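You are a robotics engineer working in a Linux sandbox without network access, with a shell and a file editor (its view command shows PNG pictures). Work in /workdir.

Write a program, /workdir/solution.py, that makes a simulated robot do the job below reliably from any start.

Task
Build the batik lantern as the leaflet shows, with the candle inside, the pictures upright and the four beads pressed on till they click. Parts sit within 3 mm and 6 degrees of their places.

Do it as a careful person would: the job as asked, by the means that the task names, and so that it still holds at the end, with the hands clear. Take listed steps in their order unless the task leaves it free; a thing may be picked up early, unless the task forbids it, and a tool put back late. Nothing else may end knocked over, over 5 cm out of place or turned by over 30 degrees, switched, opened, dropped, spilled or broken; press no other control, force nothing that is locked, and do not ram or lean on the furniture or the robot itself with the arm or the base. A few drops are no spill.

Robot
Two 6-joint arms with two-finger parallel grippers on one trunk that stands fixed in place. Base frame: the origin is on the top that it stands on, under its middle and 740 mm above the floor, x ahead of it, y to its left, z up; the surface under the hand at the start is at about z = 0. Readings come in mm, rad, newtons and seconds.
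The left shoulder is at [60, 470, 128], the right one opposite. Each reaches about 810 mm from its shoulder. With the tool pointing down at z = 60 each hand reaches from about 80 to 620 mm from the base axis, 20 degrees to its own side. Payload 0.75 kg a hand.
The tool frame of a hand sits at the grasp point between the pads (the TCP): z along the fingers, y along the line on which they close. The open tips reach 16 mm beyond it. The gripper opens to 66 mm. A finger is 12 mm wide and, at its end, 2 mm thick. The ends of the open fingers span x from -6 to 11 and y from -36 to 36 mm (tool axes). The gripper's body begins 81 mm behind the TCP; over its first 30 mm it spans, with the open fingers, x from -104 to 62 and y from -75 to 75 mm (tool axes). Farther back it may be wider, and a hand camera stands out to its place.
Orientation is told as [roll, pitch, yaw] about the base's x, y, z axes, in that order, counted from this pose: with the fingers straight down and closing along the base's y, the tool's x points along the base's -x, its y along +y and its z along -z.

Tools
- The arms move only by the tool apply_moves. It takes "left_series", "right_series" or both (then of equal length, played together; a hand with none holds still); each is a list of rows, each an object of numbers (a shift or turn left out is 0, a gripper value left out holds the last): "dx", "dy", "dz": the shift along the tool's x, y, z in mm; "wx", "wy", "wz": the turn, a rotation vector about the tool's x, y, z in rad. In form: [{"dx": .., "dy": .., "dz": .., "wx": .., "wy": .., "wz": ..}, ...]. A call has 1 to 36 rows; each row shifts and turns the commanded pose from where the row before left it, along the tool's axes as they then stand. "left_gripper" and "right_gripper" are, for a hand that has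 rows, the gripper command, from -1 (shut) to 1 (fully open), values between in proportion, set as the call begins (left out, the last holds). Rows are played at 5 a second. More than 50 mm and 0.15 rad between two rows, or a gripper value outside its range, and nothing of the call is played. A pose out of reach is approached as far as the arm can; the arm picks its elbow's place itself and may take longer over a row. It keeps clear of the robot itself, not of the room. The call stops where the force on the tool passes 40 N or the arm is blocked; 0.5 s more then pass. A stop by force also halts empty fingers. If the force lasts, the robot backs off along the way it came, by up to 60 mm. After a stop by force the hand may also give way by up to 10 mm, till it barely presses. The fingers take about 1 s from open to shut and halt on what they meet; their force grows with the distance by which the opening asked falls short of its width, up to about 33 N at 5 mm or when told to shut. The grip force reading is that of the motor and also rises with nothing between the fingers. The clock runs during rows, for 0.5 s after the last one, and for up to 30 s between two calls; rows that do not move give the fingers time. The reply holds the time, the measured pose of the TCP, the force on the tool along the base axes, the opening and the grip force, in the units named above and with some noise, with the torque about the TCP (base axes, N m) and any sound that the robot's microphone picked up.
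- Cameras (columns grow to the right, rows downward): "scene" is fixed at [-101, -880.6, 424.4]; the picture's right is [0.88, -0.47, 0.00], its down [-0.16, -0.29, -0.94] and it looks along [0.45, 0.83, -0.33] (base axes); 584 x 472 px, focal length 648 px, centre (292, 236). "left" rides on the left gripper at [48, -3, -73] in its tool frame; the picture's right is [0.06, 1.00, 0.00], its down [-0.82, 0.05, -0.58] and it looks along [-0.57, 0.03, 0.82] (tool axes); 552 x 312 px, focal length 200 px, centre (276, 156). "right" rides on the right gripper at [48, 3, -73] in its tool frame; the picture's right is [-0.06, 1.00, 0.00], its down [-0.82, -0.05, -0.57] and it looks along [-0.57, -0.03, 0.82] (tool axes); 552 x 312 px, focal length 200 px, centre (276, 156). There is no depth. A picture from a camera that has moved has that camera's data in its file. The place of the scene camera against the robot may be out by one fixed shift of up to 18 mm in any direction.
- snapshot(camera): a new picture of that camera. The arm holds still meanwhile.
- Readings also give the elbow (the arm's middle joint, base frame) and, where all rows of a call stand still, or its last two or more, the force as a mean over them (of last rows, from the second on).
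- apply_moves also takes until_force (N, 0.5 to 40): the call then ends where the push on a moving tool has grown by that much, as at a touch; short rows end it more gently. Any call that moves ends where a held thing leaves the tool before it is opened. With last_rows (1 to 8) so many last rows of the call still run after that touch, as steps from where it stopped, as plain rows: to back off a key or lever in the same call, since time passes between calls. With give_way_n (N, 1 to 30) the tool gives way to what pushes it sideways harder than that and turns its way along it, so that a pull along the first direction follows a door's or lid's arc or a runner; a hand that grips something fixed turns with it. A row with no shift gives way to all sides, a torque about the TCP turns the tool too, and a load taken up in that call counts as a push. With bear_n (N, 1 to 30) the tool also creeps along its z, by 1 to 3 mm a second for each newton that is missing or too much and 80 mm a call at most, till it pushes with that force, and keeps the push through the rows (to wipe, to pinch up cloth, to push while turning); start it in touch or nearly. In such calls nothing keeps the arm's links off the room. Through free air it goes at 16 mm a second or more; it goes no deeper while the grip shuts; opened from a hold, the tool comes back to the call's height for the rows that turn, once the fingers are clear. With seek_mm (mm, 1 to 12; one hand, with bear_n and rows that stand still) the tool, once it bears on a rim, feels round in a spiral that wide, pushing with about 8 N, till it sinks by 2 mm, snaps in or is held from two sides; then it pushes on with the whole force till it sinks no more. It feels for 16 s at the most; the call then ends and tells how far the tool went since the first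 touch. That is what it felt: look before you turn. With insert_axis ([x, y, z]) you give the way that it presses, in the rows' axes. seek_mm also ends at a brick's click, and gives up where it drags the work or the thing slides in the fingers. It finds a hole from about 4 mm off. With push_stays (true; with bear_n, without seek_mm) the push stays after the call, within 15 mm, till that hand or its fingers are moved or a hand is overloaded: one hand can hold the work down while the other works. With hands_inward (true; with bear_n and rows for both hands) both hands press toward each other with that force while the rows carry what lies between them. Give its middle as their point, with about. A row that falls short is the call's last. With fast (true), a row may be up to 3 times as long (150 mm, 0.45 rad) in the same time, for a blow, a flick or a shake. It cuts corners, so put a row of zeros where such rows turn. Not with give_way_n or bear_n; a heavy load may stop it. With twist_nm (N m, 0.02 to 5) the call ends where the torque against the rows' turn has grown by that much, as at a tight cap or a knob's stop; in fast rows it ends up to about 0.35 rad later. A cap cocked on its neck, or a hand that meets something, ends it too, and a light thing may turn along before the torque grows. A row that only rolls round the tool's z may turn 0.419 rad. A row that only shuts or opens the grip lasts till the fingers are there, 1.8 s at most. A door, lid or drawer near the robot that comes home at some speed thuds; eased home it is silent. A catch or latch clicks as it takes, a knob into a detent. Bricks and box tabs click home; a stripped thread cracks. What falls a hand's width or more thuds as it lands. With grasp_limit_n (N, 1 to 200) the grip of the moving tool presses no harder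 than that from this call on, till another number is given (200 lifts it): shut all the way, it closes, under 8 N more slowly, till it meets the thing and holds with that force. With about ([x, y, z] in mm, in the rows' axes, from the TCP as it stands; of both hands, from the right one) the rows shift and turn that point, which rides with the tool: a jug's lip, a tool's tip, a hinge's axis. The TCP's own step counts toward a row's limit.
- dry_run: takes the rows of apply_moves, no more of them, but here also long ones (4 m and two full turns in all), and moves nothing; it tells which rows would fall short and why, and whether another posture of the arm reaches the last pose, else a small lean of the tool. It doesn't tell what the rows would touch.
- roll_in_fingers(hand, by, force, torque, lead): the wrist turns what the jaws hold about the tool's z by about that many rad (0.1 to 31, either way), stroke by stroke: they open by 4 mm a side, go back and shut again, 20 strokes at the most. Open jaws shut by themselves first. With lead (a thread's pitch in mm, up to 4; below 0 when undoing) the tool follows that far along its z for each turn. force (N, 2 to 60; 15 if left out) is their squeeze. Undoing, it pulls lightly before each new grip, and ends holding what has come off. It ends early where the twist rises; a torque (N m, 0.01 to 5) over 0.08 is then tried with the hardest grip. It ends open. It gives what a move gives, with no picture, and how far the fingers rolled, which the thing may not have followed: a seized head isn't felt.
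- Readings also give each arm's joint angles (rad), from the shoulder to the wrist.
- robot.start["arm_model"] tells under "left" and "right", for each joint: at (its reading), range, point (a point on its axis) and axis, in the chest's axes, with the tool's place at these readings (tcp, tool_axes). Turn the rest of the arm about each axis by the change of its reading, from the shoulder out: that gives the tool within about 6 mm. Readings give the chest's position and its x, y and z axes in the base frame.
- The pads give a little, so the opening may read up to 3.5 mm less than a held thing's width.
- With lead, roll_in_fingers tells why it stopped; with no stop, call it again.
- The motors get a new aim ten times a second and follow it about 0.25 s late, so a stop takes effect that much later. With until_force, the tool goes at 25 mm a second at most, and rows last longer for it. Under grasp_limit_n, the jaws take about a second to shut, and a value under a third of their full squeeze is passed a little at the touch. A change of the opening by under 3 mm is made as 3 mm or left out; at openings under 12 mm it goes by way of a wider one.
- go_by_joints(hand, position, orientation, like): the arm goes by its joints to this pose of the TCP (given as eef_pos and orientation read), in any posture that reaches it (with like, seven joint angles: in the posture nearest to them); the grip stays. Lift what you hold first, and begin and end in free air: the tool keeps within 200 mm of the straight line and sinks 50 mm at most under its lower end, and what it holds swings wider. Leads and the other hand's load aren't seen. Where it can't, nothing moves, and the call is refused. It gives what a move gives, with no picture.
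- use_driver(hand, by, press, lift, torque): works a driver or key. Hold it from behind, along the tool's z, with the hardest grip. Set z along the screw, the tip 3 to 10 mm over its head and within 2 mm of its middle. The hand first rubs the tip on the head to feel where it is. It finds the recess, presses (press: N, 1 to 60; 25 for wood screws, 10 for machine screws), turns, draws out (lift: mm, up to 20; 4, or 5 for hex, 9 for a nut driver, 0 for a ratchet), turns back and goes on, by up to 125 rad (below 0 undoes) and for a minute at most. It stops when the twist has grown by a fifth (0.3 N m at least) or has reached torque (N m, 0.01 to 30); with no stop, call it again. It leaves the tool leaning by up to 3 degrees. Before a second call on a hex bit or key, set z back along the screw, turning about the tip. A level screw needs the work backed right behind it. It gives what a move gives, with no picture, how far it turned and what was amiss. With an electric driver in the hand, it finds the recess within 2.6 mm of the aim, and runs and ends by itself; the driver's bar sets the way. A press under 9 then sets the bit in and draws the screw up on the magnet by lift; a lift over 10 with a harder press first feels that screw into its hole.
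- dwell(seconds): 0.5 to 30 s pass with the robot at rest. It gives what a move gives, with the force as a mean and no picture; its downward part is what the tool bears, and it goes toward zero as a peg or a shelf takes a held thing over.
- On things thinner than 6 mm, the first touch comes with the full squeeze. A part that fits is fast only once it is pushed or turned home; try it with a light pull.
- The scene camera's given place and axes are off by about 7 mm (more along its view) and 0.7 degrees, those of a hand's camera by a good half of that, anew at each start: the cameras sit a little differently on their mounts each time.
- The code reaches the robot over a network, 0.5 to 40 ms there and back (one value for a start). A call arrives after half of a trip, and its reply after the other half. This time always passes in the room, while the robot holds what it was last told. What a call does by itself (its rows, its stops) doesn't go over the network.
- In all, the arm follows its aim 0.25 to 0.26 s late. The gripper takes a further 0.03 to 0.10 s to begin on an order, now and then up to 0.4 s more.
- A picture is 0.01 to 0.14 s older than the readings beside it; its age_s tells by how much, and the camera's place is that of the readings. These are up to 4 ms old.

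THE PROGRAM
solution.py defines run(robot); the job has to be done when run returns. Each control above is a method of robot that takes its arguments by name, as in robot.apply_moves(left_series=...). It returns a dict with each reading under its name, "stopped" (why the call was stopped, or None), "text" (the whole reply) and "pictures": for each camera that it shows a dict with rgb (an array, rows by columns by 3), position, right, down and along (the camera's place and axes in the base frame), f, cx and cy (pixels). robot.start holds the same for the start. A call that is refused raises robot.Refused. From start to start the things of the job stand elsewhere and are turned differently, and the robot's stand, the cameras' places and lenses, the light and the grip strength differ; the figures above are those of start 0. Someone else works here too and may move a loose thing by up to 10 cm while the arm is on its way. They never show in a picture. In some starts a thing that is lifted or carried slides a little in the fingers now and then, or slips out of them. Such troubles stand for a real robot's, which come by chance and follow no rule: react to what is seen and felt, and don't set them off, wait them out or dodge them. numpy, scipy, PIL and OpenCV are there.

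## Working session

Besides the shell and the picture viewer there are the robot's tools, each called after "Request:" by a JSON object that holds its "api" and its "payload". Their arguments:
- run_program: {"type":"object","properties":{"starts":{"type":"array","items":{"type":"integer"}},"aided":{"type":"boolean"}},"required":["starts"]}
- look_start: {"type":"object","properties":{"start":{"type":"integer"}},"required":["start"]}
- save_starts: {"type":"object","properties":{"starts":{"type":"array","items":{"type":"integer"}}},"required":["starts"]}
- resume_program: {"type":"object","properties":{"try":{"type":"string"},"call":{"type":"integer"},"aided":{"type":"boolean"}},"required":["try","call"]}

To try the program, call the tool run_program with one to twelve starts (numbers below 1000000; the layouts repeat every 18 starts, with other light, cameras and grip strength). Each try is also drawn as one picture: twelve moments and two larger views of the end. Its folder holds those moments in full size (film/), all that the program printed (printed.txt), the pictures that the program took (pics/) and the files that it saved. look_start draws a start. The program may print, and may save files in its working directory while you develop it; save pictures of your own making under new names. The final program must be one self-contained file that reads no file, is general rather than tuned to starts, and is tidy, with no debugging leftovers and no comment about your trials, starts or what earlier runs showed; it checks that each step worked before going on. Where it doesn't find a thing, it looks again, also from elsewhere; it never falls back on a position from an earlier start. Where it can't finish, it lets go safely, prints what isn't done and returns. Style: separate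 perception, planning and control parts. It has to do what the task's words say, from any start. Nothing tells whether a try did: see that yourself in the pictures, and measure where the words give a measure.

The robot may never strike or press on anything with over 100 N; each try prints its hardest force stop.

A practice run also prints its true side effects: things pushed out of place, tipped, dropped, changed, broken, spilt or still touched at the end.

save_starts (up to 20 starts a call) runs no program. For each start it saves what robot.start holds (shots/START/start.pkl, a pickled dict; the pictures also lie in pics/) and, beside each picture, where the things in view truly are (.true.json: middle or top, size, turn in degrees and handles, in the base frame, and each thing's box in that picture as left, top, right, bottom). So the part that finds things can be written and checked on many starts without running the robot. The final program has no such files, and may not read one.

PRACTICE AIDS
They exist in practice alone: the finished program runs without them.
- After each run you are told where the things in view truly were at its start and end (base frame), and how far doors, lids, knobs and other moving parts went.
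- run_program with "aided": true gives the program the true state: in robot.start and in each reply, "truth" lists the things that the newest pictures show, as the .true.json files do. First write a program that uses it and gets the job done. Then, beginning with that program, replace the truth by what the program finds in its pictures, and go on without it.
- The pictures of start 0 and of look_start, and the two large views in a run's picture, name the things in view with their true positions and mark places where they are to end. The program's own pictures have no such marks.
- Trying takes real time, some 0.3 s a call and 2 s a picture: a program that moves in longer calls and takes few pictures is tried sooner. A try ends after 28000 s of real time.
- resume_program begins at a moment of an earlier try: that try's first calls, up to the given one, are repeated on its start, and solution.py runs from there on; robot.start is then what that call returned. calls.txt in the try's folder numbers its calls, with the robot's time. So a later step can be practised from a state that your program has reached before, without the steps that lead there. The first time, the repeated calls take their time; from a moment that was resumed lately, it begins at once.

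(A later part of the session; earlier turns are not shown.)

```bash
cd /workdir && grep -v SURVEY runs/027_start7/trace.txt | cut -c1-250 | head -50; grep SURVEY runs/027_start7/trace.txt | cut -c1-200
```

```text
49 STATION [215.0, -35.0, 0.0, 0.0, 0.0, 15.0]
49 TAKE bead left cost 0.5 tilt 0 [206.0, 24.0] -> [175.0, 125.0]
52     look bead q 0.83 0.83 n 31 moved [2.4, 1.7, 1.7, 0.0, 0.0, 0.0] err[-1, 0, 0] tilt0
55     look bead q 0.81 0.81 n 31 moved [0.4, -0.2, -0.1, -0.0, -0.0, -0.0] err[-2, 0, 0] tilt0
59   taken [3.6, 0.0, 11.7, 0.0, 0.0, 0.0] 18.8
62     seat [3.6, 0.1, 11.7, -0.0, 0.0, 0.0] q 0.49 n 18 err[-1, -1, 0] tilt1
65    LOWER bead h -0.6 free 2.5 [(-0.7, 1.1, 3.2, 2.5), (-0.5, 1.0, -0.6, 10.5)]
69     look bead q 0.83 0.83 n 26 moved [0.1, 0.7, 0.9, -0.0, 0.0, -0.0] err[-2, -1, 0] tilt0
69 TAKE bead left cost 0.3 tilt 0 [151.0, 18.0] -> [150.0, 175.0]
72 TROUBLE load.Lost: the bead is not where it was
118 STATION [215.0, -35.0, 0.0, 0.0, 0.0, 15.0]
118 TAKE bead right cost 0.9 tilt 34 [97.0, -2.0] -> [150.0, 200.0]
121     look bead q 0.75 0.75 n 33 moved [0.5, -0.4, 0.4, 0.0, -0.0, 0.0] err[0, 0, 0] tilt0
123     look bead q 0.69 0.69 n 32 moved [-0.3, -0.0, 0.1, -0.1, 0.0, -0.0] err[0, 0, 0] tilt0
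127   taken [4.5, 0.0, 11.7, 0.0, 0.2, 0.0] 18.9
130     seat [3.5, -0.1, 11.7, 0.0, 0.2, -0.0] q 0.49 n 14 err[-4, 2, 1] tilt1
135    LOWER bead h 0.5 free 2.5 [(-2.0, -3.0, 2.6, 2.1), (-0.3, -3.5, 0.7, 2.7), (1.5, -4.2, 0.9, 3.0), (2.6, -4.1, 0.5, 9.4)]
139     look bead q 0.74 0.74 n 35 moved [-1.4, -0.2, 0.7, 0.0, -0.0, 0.0] err[-4, 2, 0] tilt0
139 TAKE base right cost 0.3 tilt 0 [394.0, -167.0] -> [215.0, -35.0]
142     look base q 0.99 0.99 n 373 moved [0.2, 0.9, -0.1, 0.0, -0.1, 0.0] err[4, 6, 0] tilt0
144     look base q 0.99 0.99 n 429 moved [-0.0, -0.0, 0.0, 0.0, 0.0, -0.0] err[4, 6, 0] tilt0
149 STOPPED stopped in row 10 (right hand): the held thing left the tool; the commanded pose is now the measured one
149 TROUBLE load.Lost: the base slipped out of the fingers
195 STATION [215.0, -35.0, 0.0, 0.0, 0.0, 15.0]
195 TAKE base right cost 0.3 tilt 0 [388.0, -164.0] -> [215.0, -35.0]
198 TROUBLE load.Lost: the base is not where it was
244 STATION [215.0, -35.0, 0.0, 0.0, 0.0, 15.0]
244 TAKE base right cost 0.3 tilt 0 [387.0, -162.0] -> [215.0, -35.0]
251 END ['1 x candle not in place', '4 x post not in place', '2 x flower pane not in place', '2 x fish pane not in place', '1 x roof not in place', '4 x bead not in place'] cpu 139 wall 613
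49 SURVEY missing [] ['leaflet'] [('base', [395.0, -167.0], 'err[5, 6, 0] tilt0'), ('roof', [147.0, -262.0], 'err[7, 2, 0] tilt0'), ('post rack', [346.0, 123.0], ''), ('pane rack', [480.0, -383.0], 'e
118 SURVEY missing [] ['leaflet'] [('base', [394.0, -167.0], 'err[4, 6, 0] tilt0'), ('roof', [147.0, -263.0], 'err[7, 1, 0] tilt0'), ('post rack', [346.0, 123.0], ''), ('pane rack', [479.0, -384.0], '
195 SURVEY missing [] ['leaflet'] [('base', [388.0, -164.0], 'err[1, 8, 28] tilt0'), ('roof', [147.0, -263.0], 'err[7, 1, 0] tilt0'), ('post rack', [346.0, 123.0], ''), ('pane rack', [479.0, -384.0], 
244 SURVEY missing [] ['leaflet'] [('base', [387.0, -162.0], 'err[0, 10, 28] tilt0'), ('roof', [147.0, -263.0], 'err[7, 1, 0] tilt0'), ('post rack', [346.0, 123.0], ''), ('pane rack', [479.0, -384.0],
```

```bash
cd /workdir; ls; ls src dev; wc -l src/*.py; ls runs | tail -20
```

```text
dev
pics
runs
shots
solution.py
src
start0
v
dev:
__pycache__
calib.py
ck.py
d007.pkl
d10.pkl
harness.py
layouts.py
load.py
off.py
p1.py
p2.py
parts.py
rec.py
rp.py
sheet.py
sim.py
t1.py
t10.py
t11.py
t12.py
t13.py
t14.py
t15.py
t16.py
t17.py
t18.py
t19.py
t2.py
t20.py
t21.py
t22.py
t23.py
t24.py
t3.py
t4.py
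t5.py
t6.py
t7.py
t8.py
t9.py
x_dev_solution.py
x_roof.py
xlib.py

src:
a_geometry.py
b_shapes.py
c_parts.py
d_fit.py
e_search.py
f_linkage.py
g_bench.py
h_plan.py
h_steps.py
i_arm.py
j_job.py
k_run.py
  100 src/a_geometry.py
   85 src/b_shapes.py
  136 src/c_parts.py
  304 src/d_fit.py
   82 src/e_search.py
  137 src/f_linkage.py
  195 src/g_bench.py
  129 src/h_plan.py
  195 src/h_steps.py
  154 src/i_arm.py
  250 src/j_job.py
  124 src/k_run.py
 1891 total
017_start3
017_start8
018_start1
019_start1
020_start1
021_start1
022_start1
023_start1
024_start1
025_start1
026_start1
026_start6
027_start0
027_start11
027_start2
027_start3
027_start4
027_start5
027_start7
027_start8
```

```bash
cd /workdir; cat src/a_geometry.py src/b_shapes.py src/c_parts.py
```

```text
import contextlib
import dataclasses
import functools
import itertools

import cv2
import numpy as np
from scipy.optimize import linear_sum_assignment
from scipy.spatial import ConvexHull
from scipy.spatial.transform import Rotation


class Trouble(Exception):
    """A step did not work."""


class Lost(Trouble):
    """A thing is not where it was."""


# ======================================================================================
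# Geometry: poses are 4 x 4 matrices, lengths are in mm and angles in rad.
# ======================================================================================

DEG = np.pi / 180
UP = np.array([0.0, 0.0, 1.0])
TOOL_DOWN = np.diag([-1.0, 1.0, -1.0, 1.0])


def shift(x=0.0, y=0.0, z=0.0):
    pose = np.eye(4)
    pose[:3, 3] = x, y, z
    return pose


def turn(x=0.0, y=0.0, z=0.0):
    """The pose that turns by the rotation vector (x, y, z)."""
    pose = np.eye(4)
    pose[:3, :3] = cv2.Rodrigues(np.array([x, y, z], float))[0]
    return pose


def from_vector(v):
    return shift(*v[:3]) @ turn(*v[3:])


def to_vector(pose):
    return np.r_[pose[:3, 3], Rotation.from_matrix(pose[:3, :3]).as_rotvec()]


def inverse(pose):
    result = np.eye(4)
    result[:3, :3] = pose[:3, :3].T
    result[:3, 3] = -pose[:3, :3].T @ pose[:3, 3]
    return result


def apply(pose, points):
    return np.asarray(points, float) @ pose[:3, :3].T + pose[:3, 3]


def from_axes(axes, origin):
    pose = shift(*origin)
    pose[:3, :3] = Rotation.from_matrix(np.array(axes, float).T).as_matrix()
    return pose


def flat(x, y, yaw=0.0, z=0.0):
    return shift(x, y, z) @ turn(z=yaw)


def yaw_of(pose):
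    return np.arctan2(pose[1, 0] - pose[0, 1], pose[0, 0] + pose[1, 1])


def tilt_of(pose):
    return np.arccos(np.clip(pose[2, 2], -1, 1))


def wrap(angle, period=2 * np.pi):
    return (angle + period / 2) % period - period / 2


def unit(v):
    v = np.asarray(v, float)
    return v / np.maximum(np.linalg.norm(v, axis=-1, keepdims=True), 1e-12)


def heading(angle):
    return np.array([np.cos(angle), np.sin(angle), 0.0])


def gap(a, b):
    """Distance and angle between two poses."""
    v = to_vector(inverse(a) @ b)
    return np.linalg.norm(v[:3]), np.linalg.norm(v[3:])


def blend(a, b, share):
    return a @ from_vector(share * to_vector(inverse(a) @ b))

# ======================================================================================
# Perception, part 1: what the parts look like
# ======================================================================================

ANY, TABLE, ORANGE, BURNT, WOOD, END_GRAIN, PLY, RED, YELLOW, CREAM, PINK, BLUE, BLACK, PAPER = range(14)


def rectangle(length, width, radius=0.0, centre=(0.0, 0.0)):
    """Counter-clockwise outline, its corners rounded by radius."""
    points = []
    for k, (i, j) in enumerate([(1, 1), (-1, 1), (-1, -1), (1, -1)]):
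        for angle in (k + np.linspace(0, 1, 5 if radius else 1)) * np.pi / 2:
            points.append([i * (length / 2 - radius) + radius * np.cos(angle),
                           j * (width / 2 - radius) + radius * np.sin(angle)])
    return np.array(points) + centre


def circle(radius, centre=(0.0, 0.0), count=24):
    angles = np.arange(count) * 2 * np.pi / count
    return radius * np.c_[np.cos(angles), np.sin(angles)] + centre


def ring(outline, z):
    return np.c_[outline, np.full(len(outline), float(z))]


class Shape:
    """Edges with the face to their left and right, and convex blocks that hide things."""

    def __init__(self):
        self.rows = []
        self.blocks = []
        self.boxes = np.zeros((0, 2, 3))
        self.glossy_below = -np.inf

    def edge(self, a, b, left, right, left_stuff, right_stuff):
        sharp = left @ right < np.cos(40 * DEG) or left_stuff != right_stuff
        self.rows.append(np.r_[a, b, left, right, left_stuff, right_stuff, sharp])

    def loft(self, rings, side, top=None, bottom=None):
        """Walls through rings that rise; a cap given as None leaves out that rim."""
        rings = np.array(rings)
        after = np.roll(rings, -1, axis=1)
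        normals = unit(np.cross(after[1:] - rings[:-1], rings[1:] - after[:-1]))
        sides = np.broadcast_to(side, rings.shape[1])
        for k, stuff in enumerate(sides):
            for i, band in enumerate(normals):
                if np.cross(band[k - 1], band[k]) @ (rings[i + 1, k] - rings[i, k]) > 0:
                    self.edge(rings[i, k], rings[i + 1, k], band[k - 1], band[k], sides[k - 1], stuff)
                if i:
                    self.edge(rings[i, k], after[i, k], band[k], normals[i - 1, k], stuff, stuff)
            if top is not None:
                self.edge(rings[-1, k], after[-1, k], UP, normals[-1, k], top, stuff)
            if bottom is not None:
                self.edge(rings[0, k], after[0, k], normals[0, k], -UP, stuff, bottom)

    def hole(self, outline, z, top):
        points = ring(outline[::-1], z)
        for a, b in zip(points, np.roll(points, -1, axis=0)):
            self.edge(a, b, UP, unit(np.cross(b - a, UP)), top, ANY)

    def block(self, *rings):
        points = np.vstack(rings)
        self.blocks.append(np.unique(ConvexHull(points).equations.round(5), axis=0))
        self.boxes = np.concatenate([self.boxes, [[points.min(0), points.max(0)]]])

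    def slab(self, outline, height, side, top):
        rings = ring(outline, 0), ring(outline, height)
        self.loft(rings, side, top, BURNT)
        self.block(*rings)

    def lathe(self, profile, side, top=None, bottom=None, count=20):
        rings = [ring(circle(radius, count=count), z) for radius, z in profile]
        self.loft(rings, side, top, bottom)
        self.block(*rings)

    def edges(self):
        return np.array(self.rows).reshape(-1, 15)

    def radius(self):
        """Of a ball round the origin that holds all blocks."""
        return np.linalg.norm(np.abs(self.boxes).max((0, 1)))


# Each part's origin is the middle of its underside.
CORNERS = 42.0 * np.array([(-1, -1), (1, -1), (1, 1), (-1, 1)])
BASE_TOP = 18.0
FLOOR = 6.0
POST_SHOULDER = 116.5
POST_LENGTH = 132.5
PANE_WIDTH = 73.0
PANE_HEIGHT = 104.0
ROOF_PLATE = 6.0
POST_PLACES = [flat(x, 0, z=FLOOR) for x in (-82.5, -27.5, 27.5, 82.5)]
PANE_PLACES = [flat(x, y, z=FLOOR) for x in (-50, 50) for y in (-27, 27)]
SOCKETS = [turn(z=k * np.pi / 2) @ shift(-42, -42, FLOOR) for k in range(4)]
SLOTS = [turn(z=k * np.pi / 2) @ shift(0, -42, BASE_TOP) for k in range(4)]
PAD = np.array([3.8, 0.0, 12.0])
FINGERTIP = np.array([3.8, 0.0, 16.0])


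def base_shape():
    shape = Shape()
    shape.slab(rectangle(124, 124, 8), BASE_TOP, BURNT, ORANGE)
    for outline in [circle(19.5, count=32)] + [rectangle(20.5, 20.5, centre=c) for c in CORNERS]:
        shape.hole(outline, BASE_TOP, ORANGE)
    return shape


def roof_shape():
    shape = Shape()
    shape.slab(rectangle(120, 120, 8), ROOF_PLATE, BURNT, ORANGE)
    for corner in CORNERS:
        shape.hole(circle(4.6, corner, 12), ROOF_PLATE, ORANGE)
    eaves = ring(rectangle(56, 56), 8)
    for a, b in zip(eaves, np.roll(eaves, -1, axis=0)):
        outward = unit(np.cross(b - a, UP))
        shape.edge(a, b, unit(outward + 1.3 * UP), outward, RED, ANY)
    shape.block(eaves, ring(rectangle(16, 16), 24))
    shape.lathe([(8.5, 24), (9.9, 29), (10.1, 38.7), (7, 44)], ANY, YELLOW)
    return shape


def post_shape():
    """A post's grooves open toward its x and its y."""
    shape = Shape()
    half, slit, root = 10, 2.35, 5.1
    outline = np.array([(half, -half), (half, -slit), (root, -slit), (root, slit), (half, slit), (half, half),
                        (slit, half), (slit, root), (-slit, root), (-slit, half), (-half, half), (-half, -half)])
    sides = [WOOD, ANY, ANY, ANY, WOOD, WOOD, ANY, ANY, ANY, WOOD, WOOD, WOOD]
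    shape.loft([ring(outline, 12), ring(outline, POST_SHOULDER)], sides, END_GRAIN)
    shape.loft([ring(rectangle(20, 20), 0), ring(rectangle(20, 20), 12)], WOOD, bottom=WOOD)
    shape.block(ring(outline, 0), ring(outline, POST_SHOULDER))
    shape.lathe([(4, POST_SHOULDER), (4, POST_LENGTH - 2.5), (2.5, POST_LENGTH)], ANY, END_GRAIN, count=12)
    return shape


def pane_shape(cloth):
    shape = Shape()
    outline = rectangle(PANE_WIDTH, 4)
    rings = ring(outline, 0), ring(outline, PANE_HEIGHT)
    shape.loft(rings, [WOOD, BURNT, WOOD, BURNT], BURNT, BURNT)
    shape.block(*rings)
    for side in (1, -1):
        window = np.array([(-side * x, 2 * side, z + PANE_HEIGHT / 2) for x, z in rectangle(55, 86)])
        facing = np.array([0.0, side, 0.0])
        for a, b in zip(window, np.roll(window, -1, axis=0)):
            shape.edge(a, b, facing, facing, cloth, WOOD)
    return shape


def rack_shape(length, width, height):
    shape = Shape()
    shape.slab(rectangle(length, width, 6), height, BURNT, PLY)
    return shape


def candle_shape():
    shape = Shape()
    shape.lathe([(19, 0), (18.25, 29.1)], ANY, CREAM, ANY, 32)
    shape.block(ring(circle(4.5, count=8), 30), ring(circle(4.5, count=8), 40), [(0, 0, 49)])
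    return shape


def bead_shape():
    shape = Shape()
    shape.lathe([(8.3, 0), (9.8, 4), (10.05, 11), (8.8, 15), (4.6, 18)], RED, bottom=RED, count=16)
    shape.glossy_below = 5
    return shape


def finger_shape(side):
    """The finger on one side of the shut gripper, in the tool's axes."""
    shape = Shape()
    mirror = np.array([1, side, 1])
    lines = [((16.6, 19.7, -24), (8.8, 1.7, 16)), ((8.8, -0.1, 16), (-1.2, -0.1, 16)),
             ((-1.2, -0.1, 16), (-23, 5.9, -44))]
    for line in lines:
        a, b = (mirror * line)[::side]
        facing = unit((48, 0, -73) - a)
        shape.edge(a, b, facing, -facing, BLACK, ANY)
    tip = [(x, y, 16) for x in (-1.2, 8.8) for y in (-0.1, 1.7)]
    root = [(x, y, -50) for x in (-25.2, 21.8) for y in (6.5, 31.5)]
    knuckle = [(x, y, z) for x, z in circle(14.5, (17, -55), 12) for y in (6, 33)]
    carriage = [(x, y, -81) for x in (-27, 26) for y in (10, 33)]
    shape.block(mirror * tip, mirror * root)
    shape.block(mirror * knuckle, mirror * carriage)
    return shape


def box_shape(low, high):
    shape = Shape()
    shape.block(list(itertools.product(*zip(low, high))))
    return shape


def foot_shape():
    """An arm's round foot is covered by two of these, one of them turned by 45 degrees."""
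    shape = Shape()
    for (radius, height), sides in itertools.product([(102, 20), (62, 175)], [(2, 0.8), (0.8, 2)]):
        outline = radius * rectangle(*sides)
        shape.block(ring(outline, 0), ring(outline, height))
    return shape


SHAPES = {
    "base": base_shape(),
    "roof": roof_shape(),
    "post": post_shape(),
    "flower pane": pane_shape(PINK),
    "fish pane": pane_shape(BLUE),
    "post rack": rack_shape(210, 52, 16),
    "pane rack": rack_shape(200, 90, 24),
    "candle": candle_shape(),
    "bead": bead_shape(),
}
FINGERS = {side: finger_shape(side) for side in (1, -1)}
FOOT = foot_shape()
```

```bash
cd /workdir; cat src/d_fit.py src/e_search.py
```

```text
# ======================================================================================
# Perception, part 2: pictures, and the fit of shapes to them
# ======================================================================================

# Mean and spread of log(R/G), log(B/G) and log(G), each taken against the green of the table.
COLOURS = {
    TABLE: ((0.0, 0.0, -0.1), (0.04, 0.04, 0.35)),
    ORANGE: ((0.58, -0.15, -0.45), (0.07, 0.14, 0.3)),
    BURNT: ((0.36, -0.04, -1.4), (0.12, 0.14, 0.45)),
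    WOOD: ((0.27, -0.12, -0.5), (0.055, 0.09, 0.35)),
    END_GRAIN: ((0.26, 0.02, -0.05), (0.045, 0.07, 0.28)),
    PLY: ((0.24, 0.08, 0.0), (0.045, 0.06, 0.3)),
    RED: ((1.15, 0.26, -1.1), (0.2, 0.09, 0.5)),
    YELLOW: ((0.38, -0.85, -0.2), (0.08, 0.25, 0.5)),
    CREAM: ((0.17, 0.08, 0.0), (0.045, 0.08, 0.45)),
    PINK: ((1.05, 0.62, -1.2), (0.15, 0.12, 0.4)),
    BLUE: ((-0.33, 0.82, -1.0), (0.15, 0.15, 0.4)),
    BLACK: ((0.1, 0.1, -1.7), (0.11, 0.16, 0.45)),
    PAPER: ((0.14, 0.22, -0.05), (0.04, 0.05, 0.3)),
}
COLOUR_MEAN = np.array([(0, 0, 0)] + [COLOURS[k][0] for k in sorted(COLOURS)], np.float32)
COLOUR_SPREAD = np.array([(1e3, 1e3, 1e3)] + [COLOURS[k][1] for k in sorted(COLOURS)], np.float32)
TABLE_GREEN = (143.0, 160.0, 121.0)
SAMPLE_STEP = 2.5
GRAZING = 0.07
MIRROR_RANGE = 170.0    # from nearer, a glossy foot shows what it mirrors instead of its own colour
EDGE_NOISE = 0.5
CAMERA_GAMMA = 2.2
EDGE_BLUR = 1.2


class Body:
    """A rigid thing; its pose is local to the parent that carries it, if it has one."""

    def __init__(self, name, shape=None, local=None, parent=None):
        self.name, self.shape, self.parent = name, shape, parent
        self.local = np.eye(4) if local is None else local

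    @property
    def pose(self):
        return self.local if self.parent is None else self.parent.pose @ self.local

    @pose.setter
    def pose(self, pose):
        self.local = pose if self.parent is None else inverse(self.parent.pose) @ pose

    @property
    def place(self):
        return self.pose[:3, 3]

    def attach(self, parent):
        pose = self.pose
        self.parent = parent
        self.pose = pose

    def chain(self):
        return [self] + (self.parent.chain() if self.parent else [])


def table_colour(rgb):
    """The colour of the table, as the commonest greenish one, or None if none shows."""
    pixels = rgb[::2, ::2].reshape(-1, 3) + 2.0
    red, blue = np.log(pixels[:, 0] / pixels[:, 1]), np.log(pixels[:, 2] / pixels[:, 1])
    green = (red < -0.02) & (red > -0.3) & (blue < -0.15) & (blue > -0.45) & (pixels[:, 1] > 70)
    return np.median(pixels[green], axis=0) if green.sum() > 300 else None


class View:
    """One picture, with the body that stands for its camera."""

    def __init__(self, picture, camera, fingers=()):
        self.camera, self.fingers = camera, fingers
        self.focal = picture["f"]
        self.centre = np.array([picture["cx"], picture["cy"]]) - 0.5
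        self.size = np.array(picture["rgb"].shape[1::-1])
        green = table_colour(picture["rgb"])
        green = TABLE_GREEN if green is None else green
        self.image = ((picture["rgb"] + 2.0) / green).astype(np.float32)
        self.colour = self.features(cv2.GaussianBlur(self.image, (0, 0), 0.6))
        self.likenesses = {}

    @staticmethod
    def features(image):
        log = np.log(np.maximum(image, 0.01))
        return np.stack([log[..., 0] - log[..., 1], log[..., 2] - log[..., 1], log[..., 1]], axis=-1)

    def likeness(self, stuff):
        """For each pixel, from 0 to 1, how well it matches a material."""
        if stuff not in self.likenesses:
            distance = (((self.colour - COLOUR_MEAN[stuff]) / COLOUR_SPREAD[stuff]) ** 2).sum(-1)
            self.likenesses[stuff] = 1 / (1 + (distance / 8) ** 3)
        return self.likenesses[stuff]

    def clear(self):
        """For each pixel, 1 where neither the fingers nor another black part of the robot is in the way."""
        columns, rows = np.meshgrid(*[np.arange(0, size, 4) + 1.5 for size in self.size])
        rays = np.c_[(np.c_[columns.ravel(), rows.ravel()] - self.centre) / self.focal, np.ones(rows.size)]
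        covered = hidden(apply(self.camera.pose, 300 * rays), self.camera.place, self.fingers, margin=0.02)
        clear = cv2.resize(1 - covered.reshape(rows.shape).astype(np.float32), tuple(self.size.tolist()))
        return clear * (1 - self.likeness(BLACK) * (self.colour[..., 2] < -0.9))

    def pixels(self, in_camera):
        return self.focal * in_camera[..., :2] / np.maximum(in_camera[..., 2:], 1.0) + self.centre

    def project(self, points):
        return self.pixels(apply(inverse(self.camera.pose), points))

    def inside(self, pixels, margin=0.0):
        return np.all((pixels >= margin) & (pixels <= self.size - 1 - margin), axis=-1)

    def on_level(self, pixels, height):
        """Where the rays through pixels meet a level plane."""
        pixels = np.asarray(pixels, float)
        rays = np.concatenate([(pixels - self.centre) / self.focal, np.ones(pixels.shape[:-1] + (1,))], -1)
        rays = rays @ self.camera.pose[:3, :3].T
        eye = self.camera.place
        return eye + rays * (height - eye[2]) / np.minimum(rays[..., 2:], -1e-3)


def hidden(points, eye, bodies, owner=None, margin=0.008):
    """Which points have a block between them and the eye; others' blocks grow by an angle."""
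    result = np.zeros(len(points), bool)
    for body in bodies:
        to_body = inverse(body.pose)
        start = apply(to_body, eye)
        rays = apply(to_body, points) - start
        ways = unit(rays)
        for planes, (low, high) in zip(body.shape.blocks, body.shape.boxes):
            middle = (low + high) / 2 - start
            radius = np.linalg.norm(high - low) / 2 + 5
            near = np.flatnonzero(~result & (middle @ middle - (ways @ middle) ** 2 < radius ** 2))
            if not len(near):
                continue
            grow = -0.3 if body is owner else margin * np.linalg.norm(middle)
            height = planes[:, :3] @ start + planes[:, 3] - grow
            slope = rays[near] @ planes[:, :3].T
            crossing = -height / np.where(np.abs(slope) < 1e-9, 1e-9, slope)
            enter = np.where(slope < 0, crossing, 0).max(1)
            leave = np.where(slope >= 0, crossing, 1).min(1)
            result[near] = enter < np.minimum(leave, 1)
    return result


def edge_samples(view, body, obstacles):
    """Visible points on a body's edges: local place, pixel, normal, and material on each side."""
    edges = body.shape.edges
    to_camera = inverse(view.camera.pose) @ body.pose
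    eye = inverse(to_camera)[:3, 3]
    sight = unit(eye - (edges[:, 0:3] + edges[:, 3:6]) / 2)
    facing = np.c_[(sight * edges[:, 6:9]).sum(1), (sight * edges[:, 9:12]).sum(1)]
    front = facing > 0
    shown = np.where(edges[:, 14] > 0, facing.max(1) > GRAZING, front[:, 0] != front[:, 1])
    if np.linalg.norm(eye) < MIRROR_RANGE:
        shown &= np.maximum(edges[:, 2], edges[:, 5]) > body.shape.glossy_below
    a, b = apply(to_camera, edges[:, 0:3]), apply(to_camera, edges[:, 3:6])
    shown &= (a[:, 2] > 10) & (b[:, 2] > 10)
    edges, a, b = edges[shown], a[shown], b[shown]
    stuff = np.where(facing[shown] > GRAZING, edges[:, 12:14], ANY).astype(int)
    line = view.pixels(b) - view.pixels(a)
    length = np.minimum(np.linalg.norm(line, axis=1), 800)
    counts = np.diff(np.round(np.cumsum(np.r_[0, length]) / SAMPLE_STEP)).astype(int)
    index = np.repeat(np.arange(len(edges)), counts)
    share = (np.arange(len(index)) - np.repeat(np.cumsum(counts) - counts, counts) + 0.5) / counts[index]
    share = share * a[index, 2] / (share * a[index, 2] + (1 - share) * b[index, 2])
    points = edges[index, 0:3] + share[:, None] * (edges[index, 3:6] - edges[index, 0:3])
    pixels = view.pixels(apply(to_camera, points))
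    keep = view.inside(pixels, 3)
    keep[keep] = ~hidden(apply(body.pose, points[keep]), view.camera.place, obstacles, body)
    normals = unit(line[index][:, ::-1] * (-1, 1))
    return points[keep], pixels[keep], normals[keep], stuff[index][keep]


def find_edges(view, pixels, normals, stuff, reach):
    """Offset along each normal to the step in colour that fits best, and trust in it."""
    side = 4
    steps = np.arange(-int(2 * reach) - side, int(2 * reach) + side + 1) / 2
    along = normals[:, ::-1] * (1, -1)
    grid = (pixels[:, None] + steps[:, None] * normals[:, None]).astype(np.float32)
    profile = sum(cv2.remap(view.image, grid + np.float32(k * along[:, None]), None, cv2.INTER_CUBIC,
                            borderMode=cv2.BORDER_REPLICATE) for k in (-1.0, 0.0, 1.0)) / 3
    colour = view.features(profile)
    change = profile[:, 2:] - profile[:, :-2]
    change = (change[:, 2:] + 2 * change[:, 1:-1] + change[:, :-2]) / 4
    grey = change.mean(-1)
    strength = np.sqrt(grey ** 2 + 3 * ((change - grey[..., None]) ** 2).sum(-1))
    before, middle, after = strength[:, 1:-3], strength[:, 2:-2], strength[:, 3:-1]
    misfit = 0
    for k, beside in enumerate((colour[:, :-2 * side], colour[:, 2 * side:])):
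        mean, spread = COLOUR_MEAN[stuff[:, k], None], COLOUR_SPREAD[stuff[:, k], None]
        misfit = misfit + (((beside - mean) / spread) ** 2).sum(-1)
    trust = (middle >= before) * (middle > after) * np.clip(middle / 0.05 - 0.4, 0, 1) / (1 + (misfit / 14) ** 3)
    offsets = steps[side:-side]
    best = np.argmax(trust * np.sqrt(np.minimum(middle, 0.25)) * np.exp(-(offsets / reach) ** 2), axis=1)
    rows = np.arange(len(best))
    light = np.maximum(profile, 0) ** CAMERA_GAMMA
    window = light[rows[:, None], best[:, None] + np.arange(2 * side + 1)]
    step = window[:, -2:].mean(1) - window[:, :2].mean(1)
    step = step.mean(-1, keepdims=True) + 3 * (step - step.mean(-1, keepdims=True))
    slope = np.maximum((np.diff(window, axis=1) * step[:, None]).sum(-1), 0) + 1e-9
    places = np.arange(2 * side) / 2 - (side - 0.5) / 2
    middle = np.zeros(len(best))
    for _ in range(4):
        weights = slope * np.exp(-0.5 * ((places - middle[:, None]) / EDGE_BLUR) ** 2)
        middle = (weights * places).sum(1) / weights.sum(1)
    return offsets[best] + middle, trust[rows, best]


class Match:
    """Points on a body's edges and the lines in one view on which they were found."""

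    def __init__(self, view, body, obstacles, reach):
        self.view, self.body = view, body
        self.points, pixels, self.normals, stuff = edge_samples(view, body, obstacles)
        offsets, self.trust = np.zeros((2, 0))
        if len(pixels):
            offsets, self.trust = find_edges(view, pixels, self.normals, stuff, reach)
        self.found = (pixels * self.normals).sum(1) + offsets

    def errors(self):
        return self.found - (self.view.project(apply(self.body.pose, self.points)) * self.normals).sum(1)

    def slopes(self, moving):
        """How the projected points shift along their normals as each moving body shifts and turns."""
        world = apply(self.body.pose, self.points)
        camera = self.view.camera.pose
        seen = apply(inverse(camera), world)
        pull = np.c_[self.normals, -(self.normals * seen[:, :2]).sum(1) / seen[:, 2]]
        pull = pull * self.view.focal / seen[:, 2:] @ camera[:3, :3].T
        result = np.zeros((len(world), 6 * len(moving)))
        for k, body in enumerate(moving):
            sign = (body in self.body.chain()) - (body in self.view.camera.chain())
            if sign:
                local = pull @ body.pose[:3, :3]
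                result[:, 6 * k:6 * k + 6] = sign * np.c_[local, np.cross(apply(inverse(body.pose), world), local)]
        return result

    def equations(self, moving, width):
        """Information and pull of this match, with points far beyond width counting little."""
        errors, slopes = self.errors(), self.slopes(moving)
        weighted = slopes.T * self.trust / (1 + (errors / width) ** 2) / width ** 2
        return weighted @ slopes, weighted @ errors

    def support(self):
        return float((self.trust * (np.abs(self.errors()) < 0.9)).sum())


def spread(side, height=None, tilt=0.0, yaw=0.0):
    """How far a pose may be off, in mm and degrees, along its own axes."""
    return np.array([side, side, side if height is None else height, tilt * DEG, tilt * DEG, yaw * DEG])


class Fit:
    """Moves the free bodies, each within its spread, till the bodies' edges lie on those in the views."""

    def __init__(self, views, bodies, free, obstacles, reaches=(6, 4, 2.5, 2), priors=None):
        self.moving = list(free)
        self.priors = [(priors or {}).get(body, body.local) for body in self.moving]
        self.stiffness = np.concatenate([np.maximum(free[b], 1e-6) for b in self.moving]) ** -2.0
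        for reach in reaches:
            self.matches = [Match(view, body, [*obstacles, *view.fingers], reach) for view in views for body in bodies]
            for width in (reach / 2, reach / 3, reach / 4):
                self.step(max(width, EDGE_NOISE))

    def step(self, width):
        drift = np.concatenate([to_vector(inverse(p) @ b.local) for p, b in zip(self.priors, self.moving)])
        self.information = np.diag(self.stiffness)
        pull = -self.stiffness * drift
        for match in self.matches:
            information, more = match.equations(self.moving, width)
            self.information, pull = self.information + information, pull + more
        for body, change in zip(self.moving, np.linalg.solve(self.information, pull).reshape(-1, 6)):
            body.local = body.local @ from_vector(change)

    def of(self, body, view=None):
        """The matches of a body and of what it carries."""
        return [m for m in self.matches if body in m.body.chain() and view in (None, m.view)]

    def evidence(self, body, view=None):
        parts = [match.equations([body], EDGE_NOISE) for match in self.of(body, view)]
        return sum(part[0] for part in parts), sum(part[1] for part in parts)

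    def count(self, body, view=None):
        return sum(len(match.points) for match in self.of(body, view))

    def support(self, body, view=None):
        return sum(match.support() for match in self.of(body, view))

    def quality(self, body, view=None):
        """The share of a body's visible edges that was found where it should be."""
        return self.support(body, view) / (self.count(body, view) + 5)


class HandView(View):
    """A picture from a hand's camera, with the hand and its fingers as they then stood."""

    def __init__(self, picture, linkage, joints, hand, mount, opening):
        self.linkage, self.joints, self.hand = linkage, joints, hand
        fingers = [Body("finger", shape, shift(y=side * opening / 2), self.hand) for side, shape in FINGERS.items()]
        super().__init__(picture, Body("camera", local=mount, parent=self.hand), fingers)

    def reckon(self):
        self.hand.local = self.linkage.true_pose(self.joints)

# ======================================================================================
# Perception, part 3: the search for things on the table, by their colours seen from above
# ======================================================================================

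CELL = 3.0
MAP_X, MAP_Y = np.arange(-75, 720, CELL), np.arange(-660, 660, CELL)
WOODEN = (PLY, WOOD, END_GRAIN)


def square_frame(length, width, band):
    return [rectangle(length + 2 * band, width + 2 * band), rectangle(length + 8, width + 8)]


# Per kind: the range of turns to try, and layers. A layer gives materials, a height,
# and outlines between which these materials do and do not show.
TEMPLATES = {
    "base": (90, [((ORANGE,), BASE_TOP, [rectangle(116, 116), circle(22)], square_frame(124, 124, 20)),
                  ((ORANGE,), BASE_TOP, [circle(36), circle(22)], [circle(14)])]),
    "roof": (90, [((ORANGE,), ROOF_PLATE, [rectangle(112, 112), rectangle(60, 60)], square_frame(120, 120, 20)),
                  ((RED, YELLOW), 14, [rectangle(40, 40)], square_frame(60, 60, 24))]),
    "post rack": (180, [(WOODEN, 16, [rectangle(204, 46)], square_frame(210, 52, 20)),
                        ((WOOD,), 75, [rectangle(14, 14, centre=p[:2, 3]) for p in POST_PLACES],
                         [rectangle(240, 90), rectangle(200, 40)])]),
    "pane rack": (180, [(WOODEN + (PINK, BLUE), 24, [rectangle(194, 84)], square_frame(200, 90, 20)),
                        ((PINK, BLUE, YELLOW), 65, [rectangle(52, 9, centre=p[:2, 3]) for p in PANE_PLACES],
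                         square_frame(190, 110, 20))]),
    "candle": (0, [((CREAM, YELLOW, ORANGE), 30, [circle(16)], [circle(40), circle(26)])]),
    "bead": (0, [((RED,), 11, [circle(7.5)], [circle(26), circle(17)])]),
    "leaflet": (70, [((PAPER,), 0, [rectangle(30, 400, centre=(18, 0))], [rectangle(30, 400, centre=(-18, 0))]),
                     ((TABLE,), 0, [rectangle(20, 30, centre=(15, y)) for y in (-232, 232)],
                      [rectangle(20, 30, centre=(15, y)) for y in (-190, 190)])]),
}


class Plan:
    """Maps of the table, put together from views."""

    def __init__(self, views):
        self.views, self.maps = views, {}

    def map(self, stuffs, height):
        """For each cell, how much it looks like these materials at that height, and how well it was seen."""
        if (stuffs, height) not in self.maps:
            points = np.stack(np.broadcast_arrays(MAP_X[None], MAP_Y[:, None], height), -1)
            total, weight = 0.0, 0.0
            for view in self.views:
                seen = apply(inverse(view.camera.pose), points)
                likeness = np.max([view.likeness(stuff) for stuff in stuffs], axis=0)
                layers = cv2.remap(np.dstack([likeness * view.clear, view.clear]),
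                                   view.pixels(seen).astype(np.float32), None, cv2.INTER_LINEAR)
                closeness = (seen[..., 2] > 30) * (350 / np.linalg.norm(seen, axis=-1)) ** 3
                total, weight = total + closeness * layers[..., 0], weight + closeness * layers[..., 1]
            self.maps[stuffs, height] = ((total - 0.4 * weight) / (weight + 0.02)).astype(np.float32)
        return self.maps[stuffs, height]

    @staticmethod
    def stencil(outlines, yaw, half):
        image = np.zeros((2 * half + 1,) * 2, np.uint8)
        corners = [apply(turn(z=yaw), ring(outline, 0))[:, :2] / CELL + half for outline in outlines]
        cv2.fillPoly(image, [np.round(16 * c).astype(np.int32) for c in corners], 1, shift=4)
        return image.astype(np.float32) / image.sum()

    def find(self, kind, count=1, least=0.3):
        """The likeliest poses of a kind of thing, the best first."""
        span, layers = TEMPLATES[kind]
        yaws = np.arange(-span / 2, span / 2 + 1, 5) * DEG
        half = int(max(np.linalg.norm(o, axis=1).max() for layer in layers for o in layer[2] + layer[3]) / CELL) + 1
        best, best_yaw = np.full((2, len(MAP_Y), len(MAP_X)), -1.0)
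        for yaw in yaws:
            score = sum(cv2.filter2D(self.map(stuffs, height), -1,
                                     self.stencil(shows, yaw, half) - self.stencil(lacks, yaw, half),
                                     borderType=cv2.BORDER_CONSTANT)
                        for stuffs, height, shows, lacks in layers) / len(layers)
            best_yaw[score > best] = yaw
            best = np.maximum(best, score)
        found = []
        while len(found) < count and best.max() > least:
            row, column = np.unravel_index(best.argmax(), best.shape)
            found.append(flat(MAP_X[column], MAP_Y[row], best_yaw[row, column]))
            cv2.circle(best, (int(column), int(row)), int(0.7 * half), -1, -1)
        return found
```

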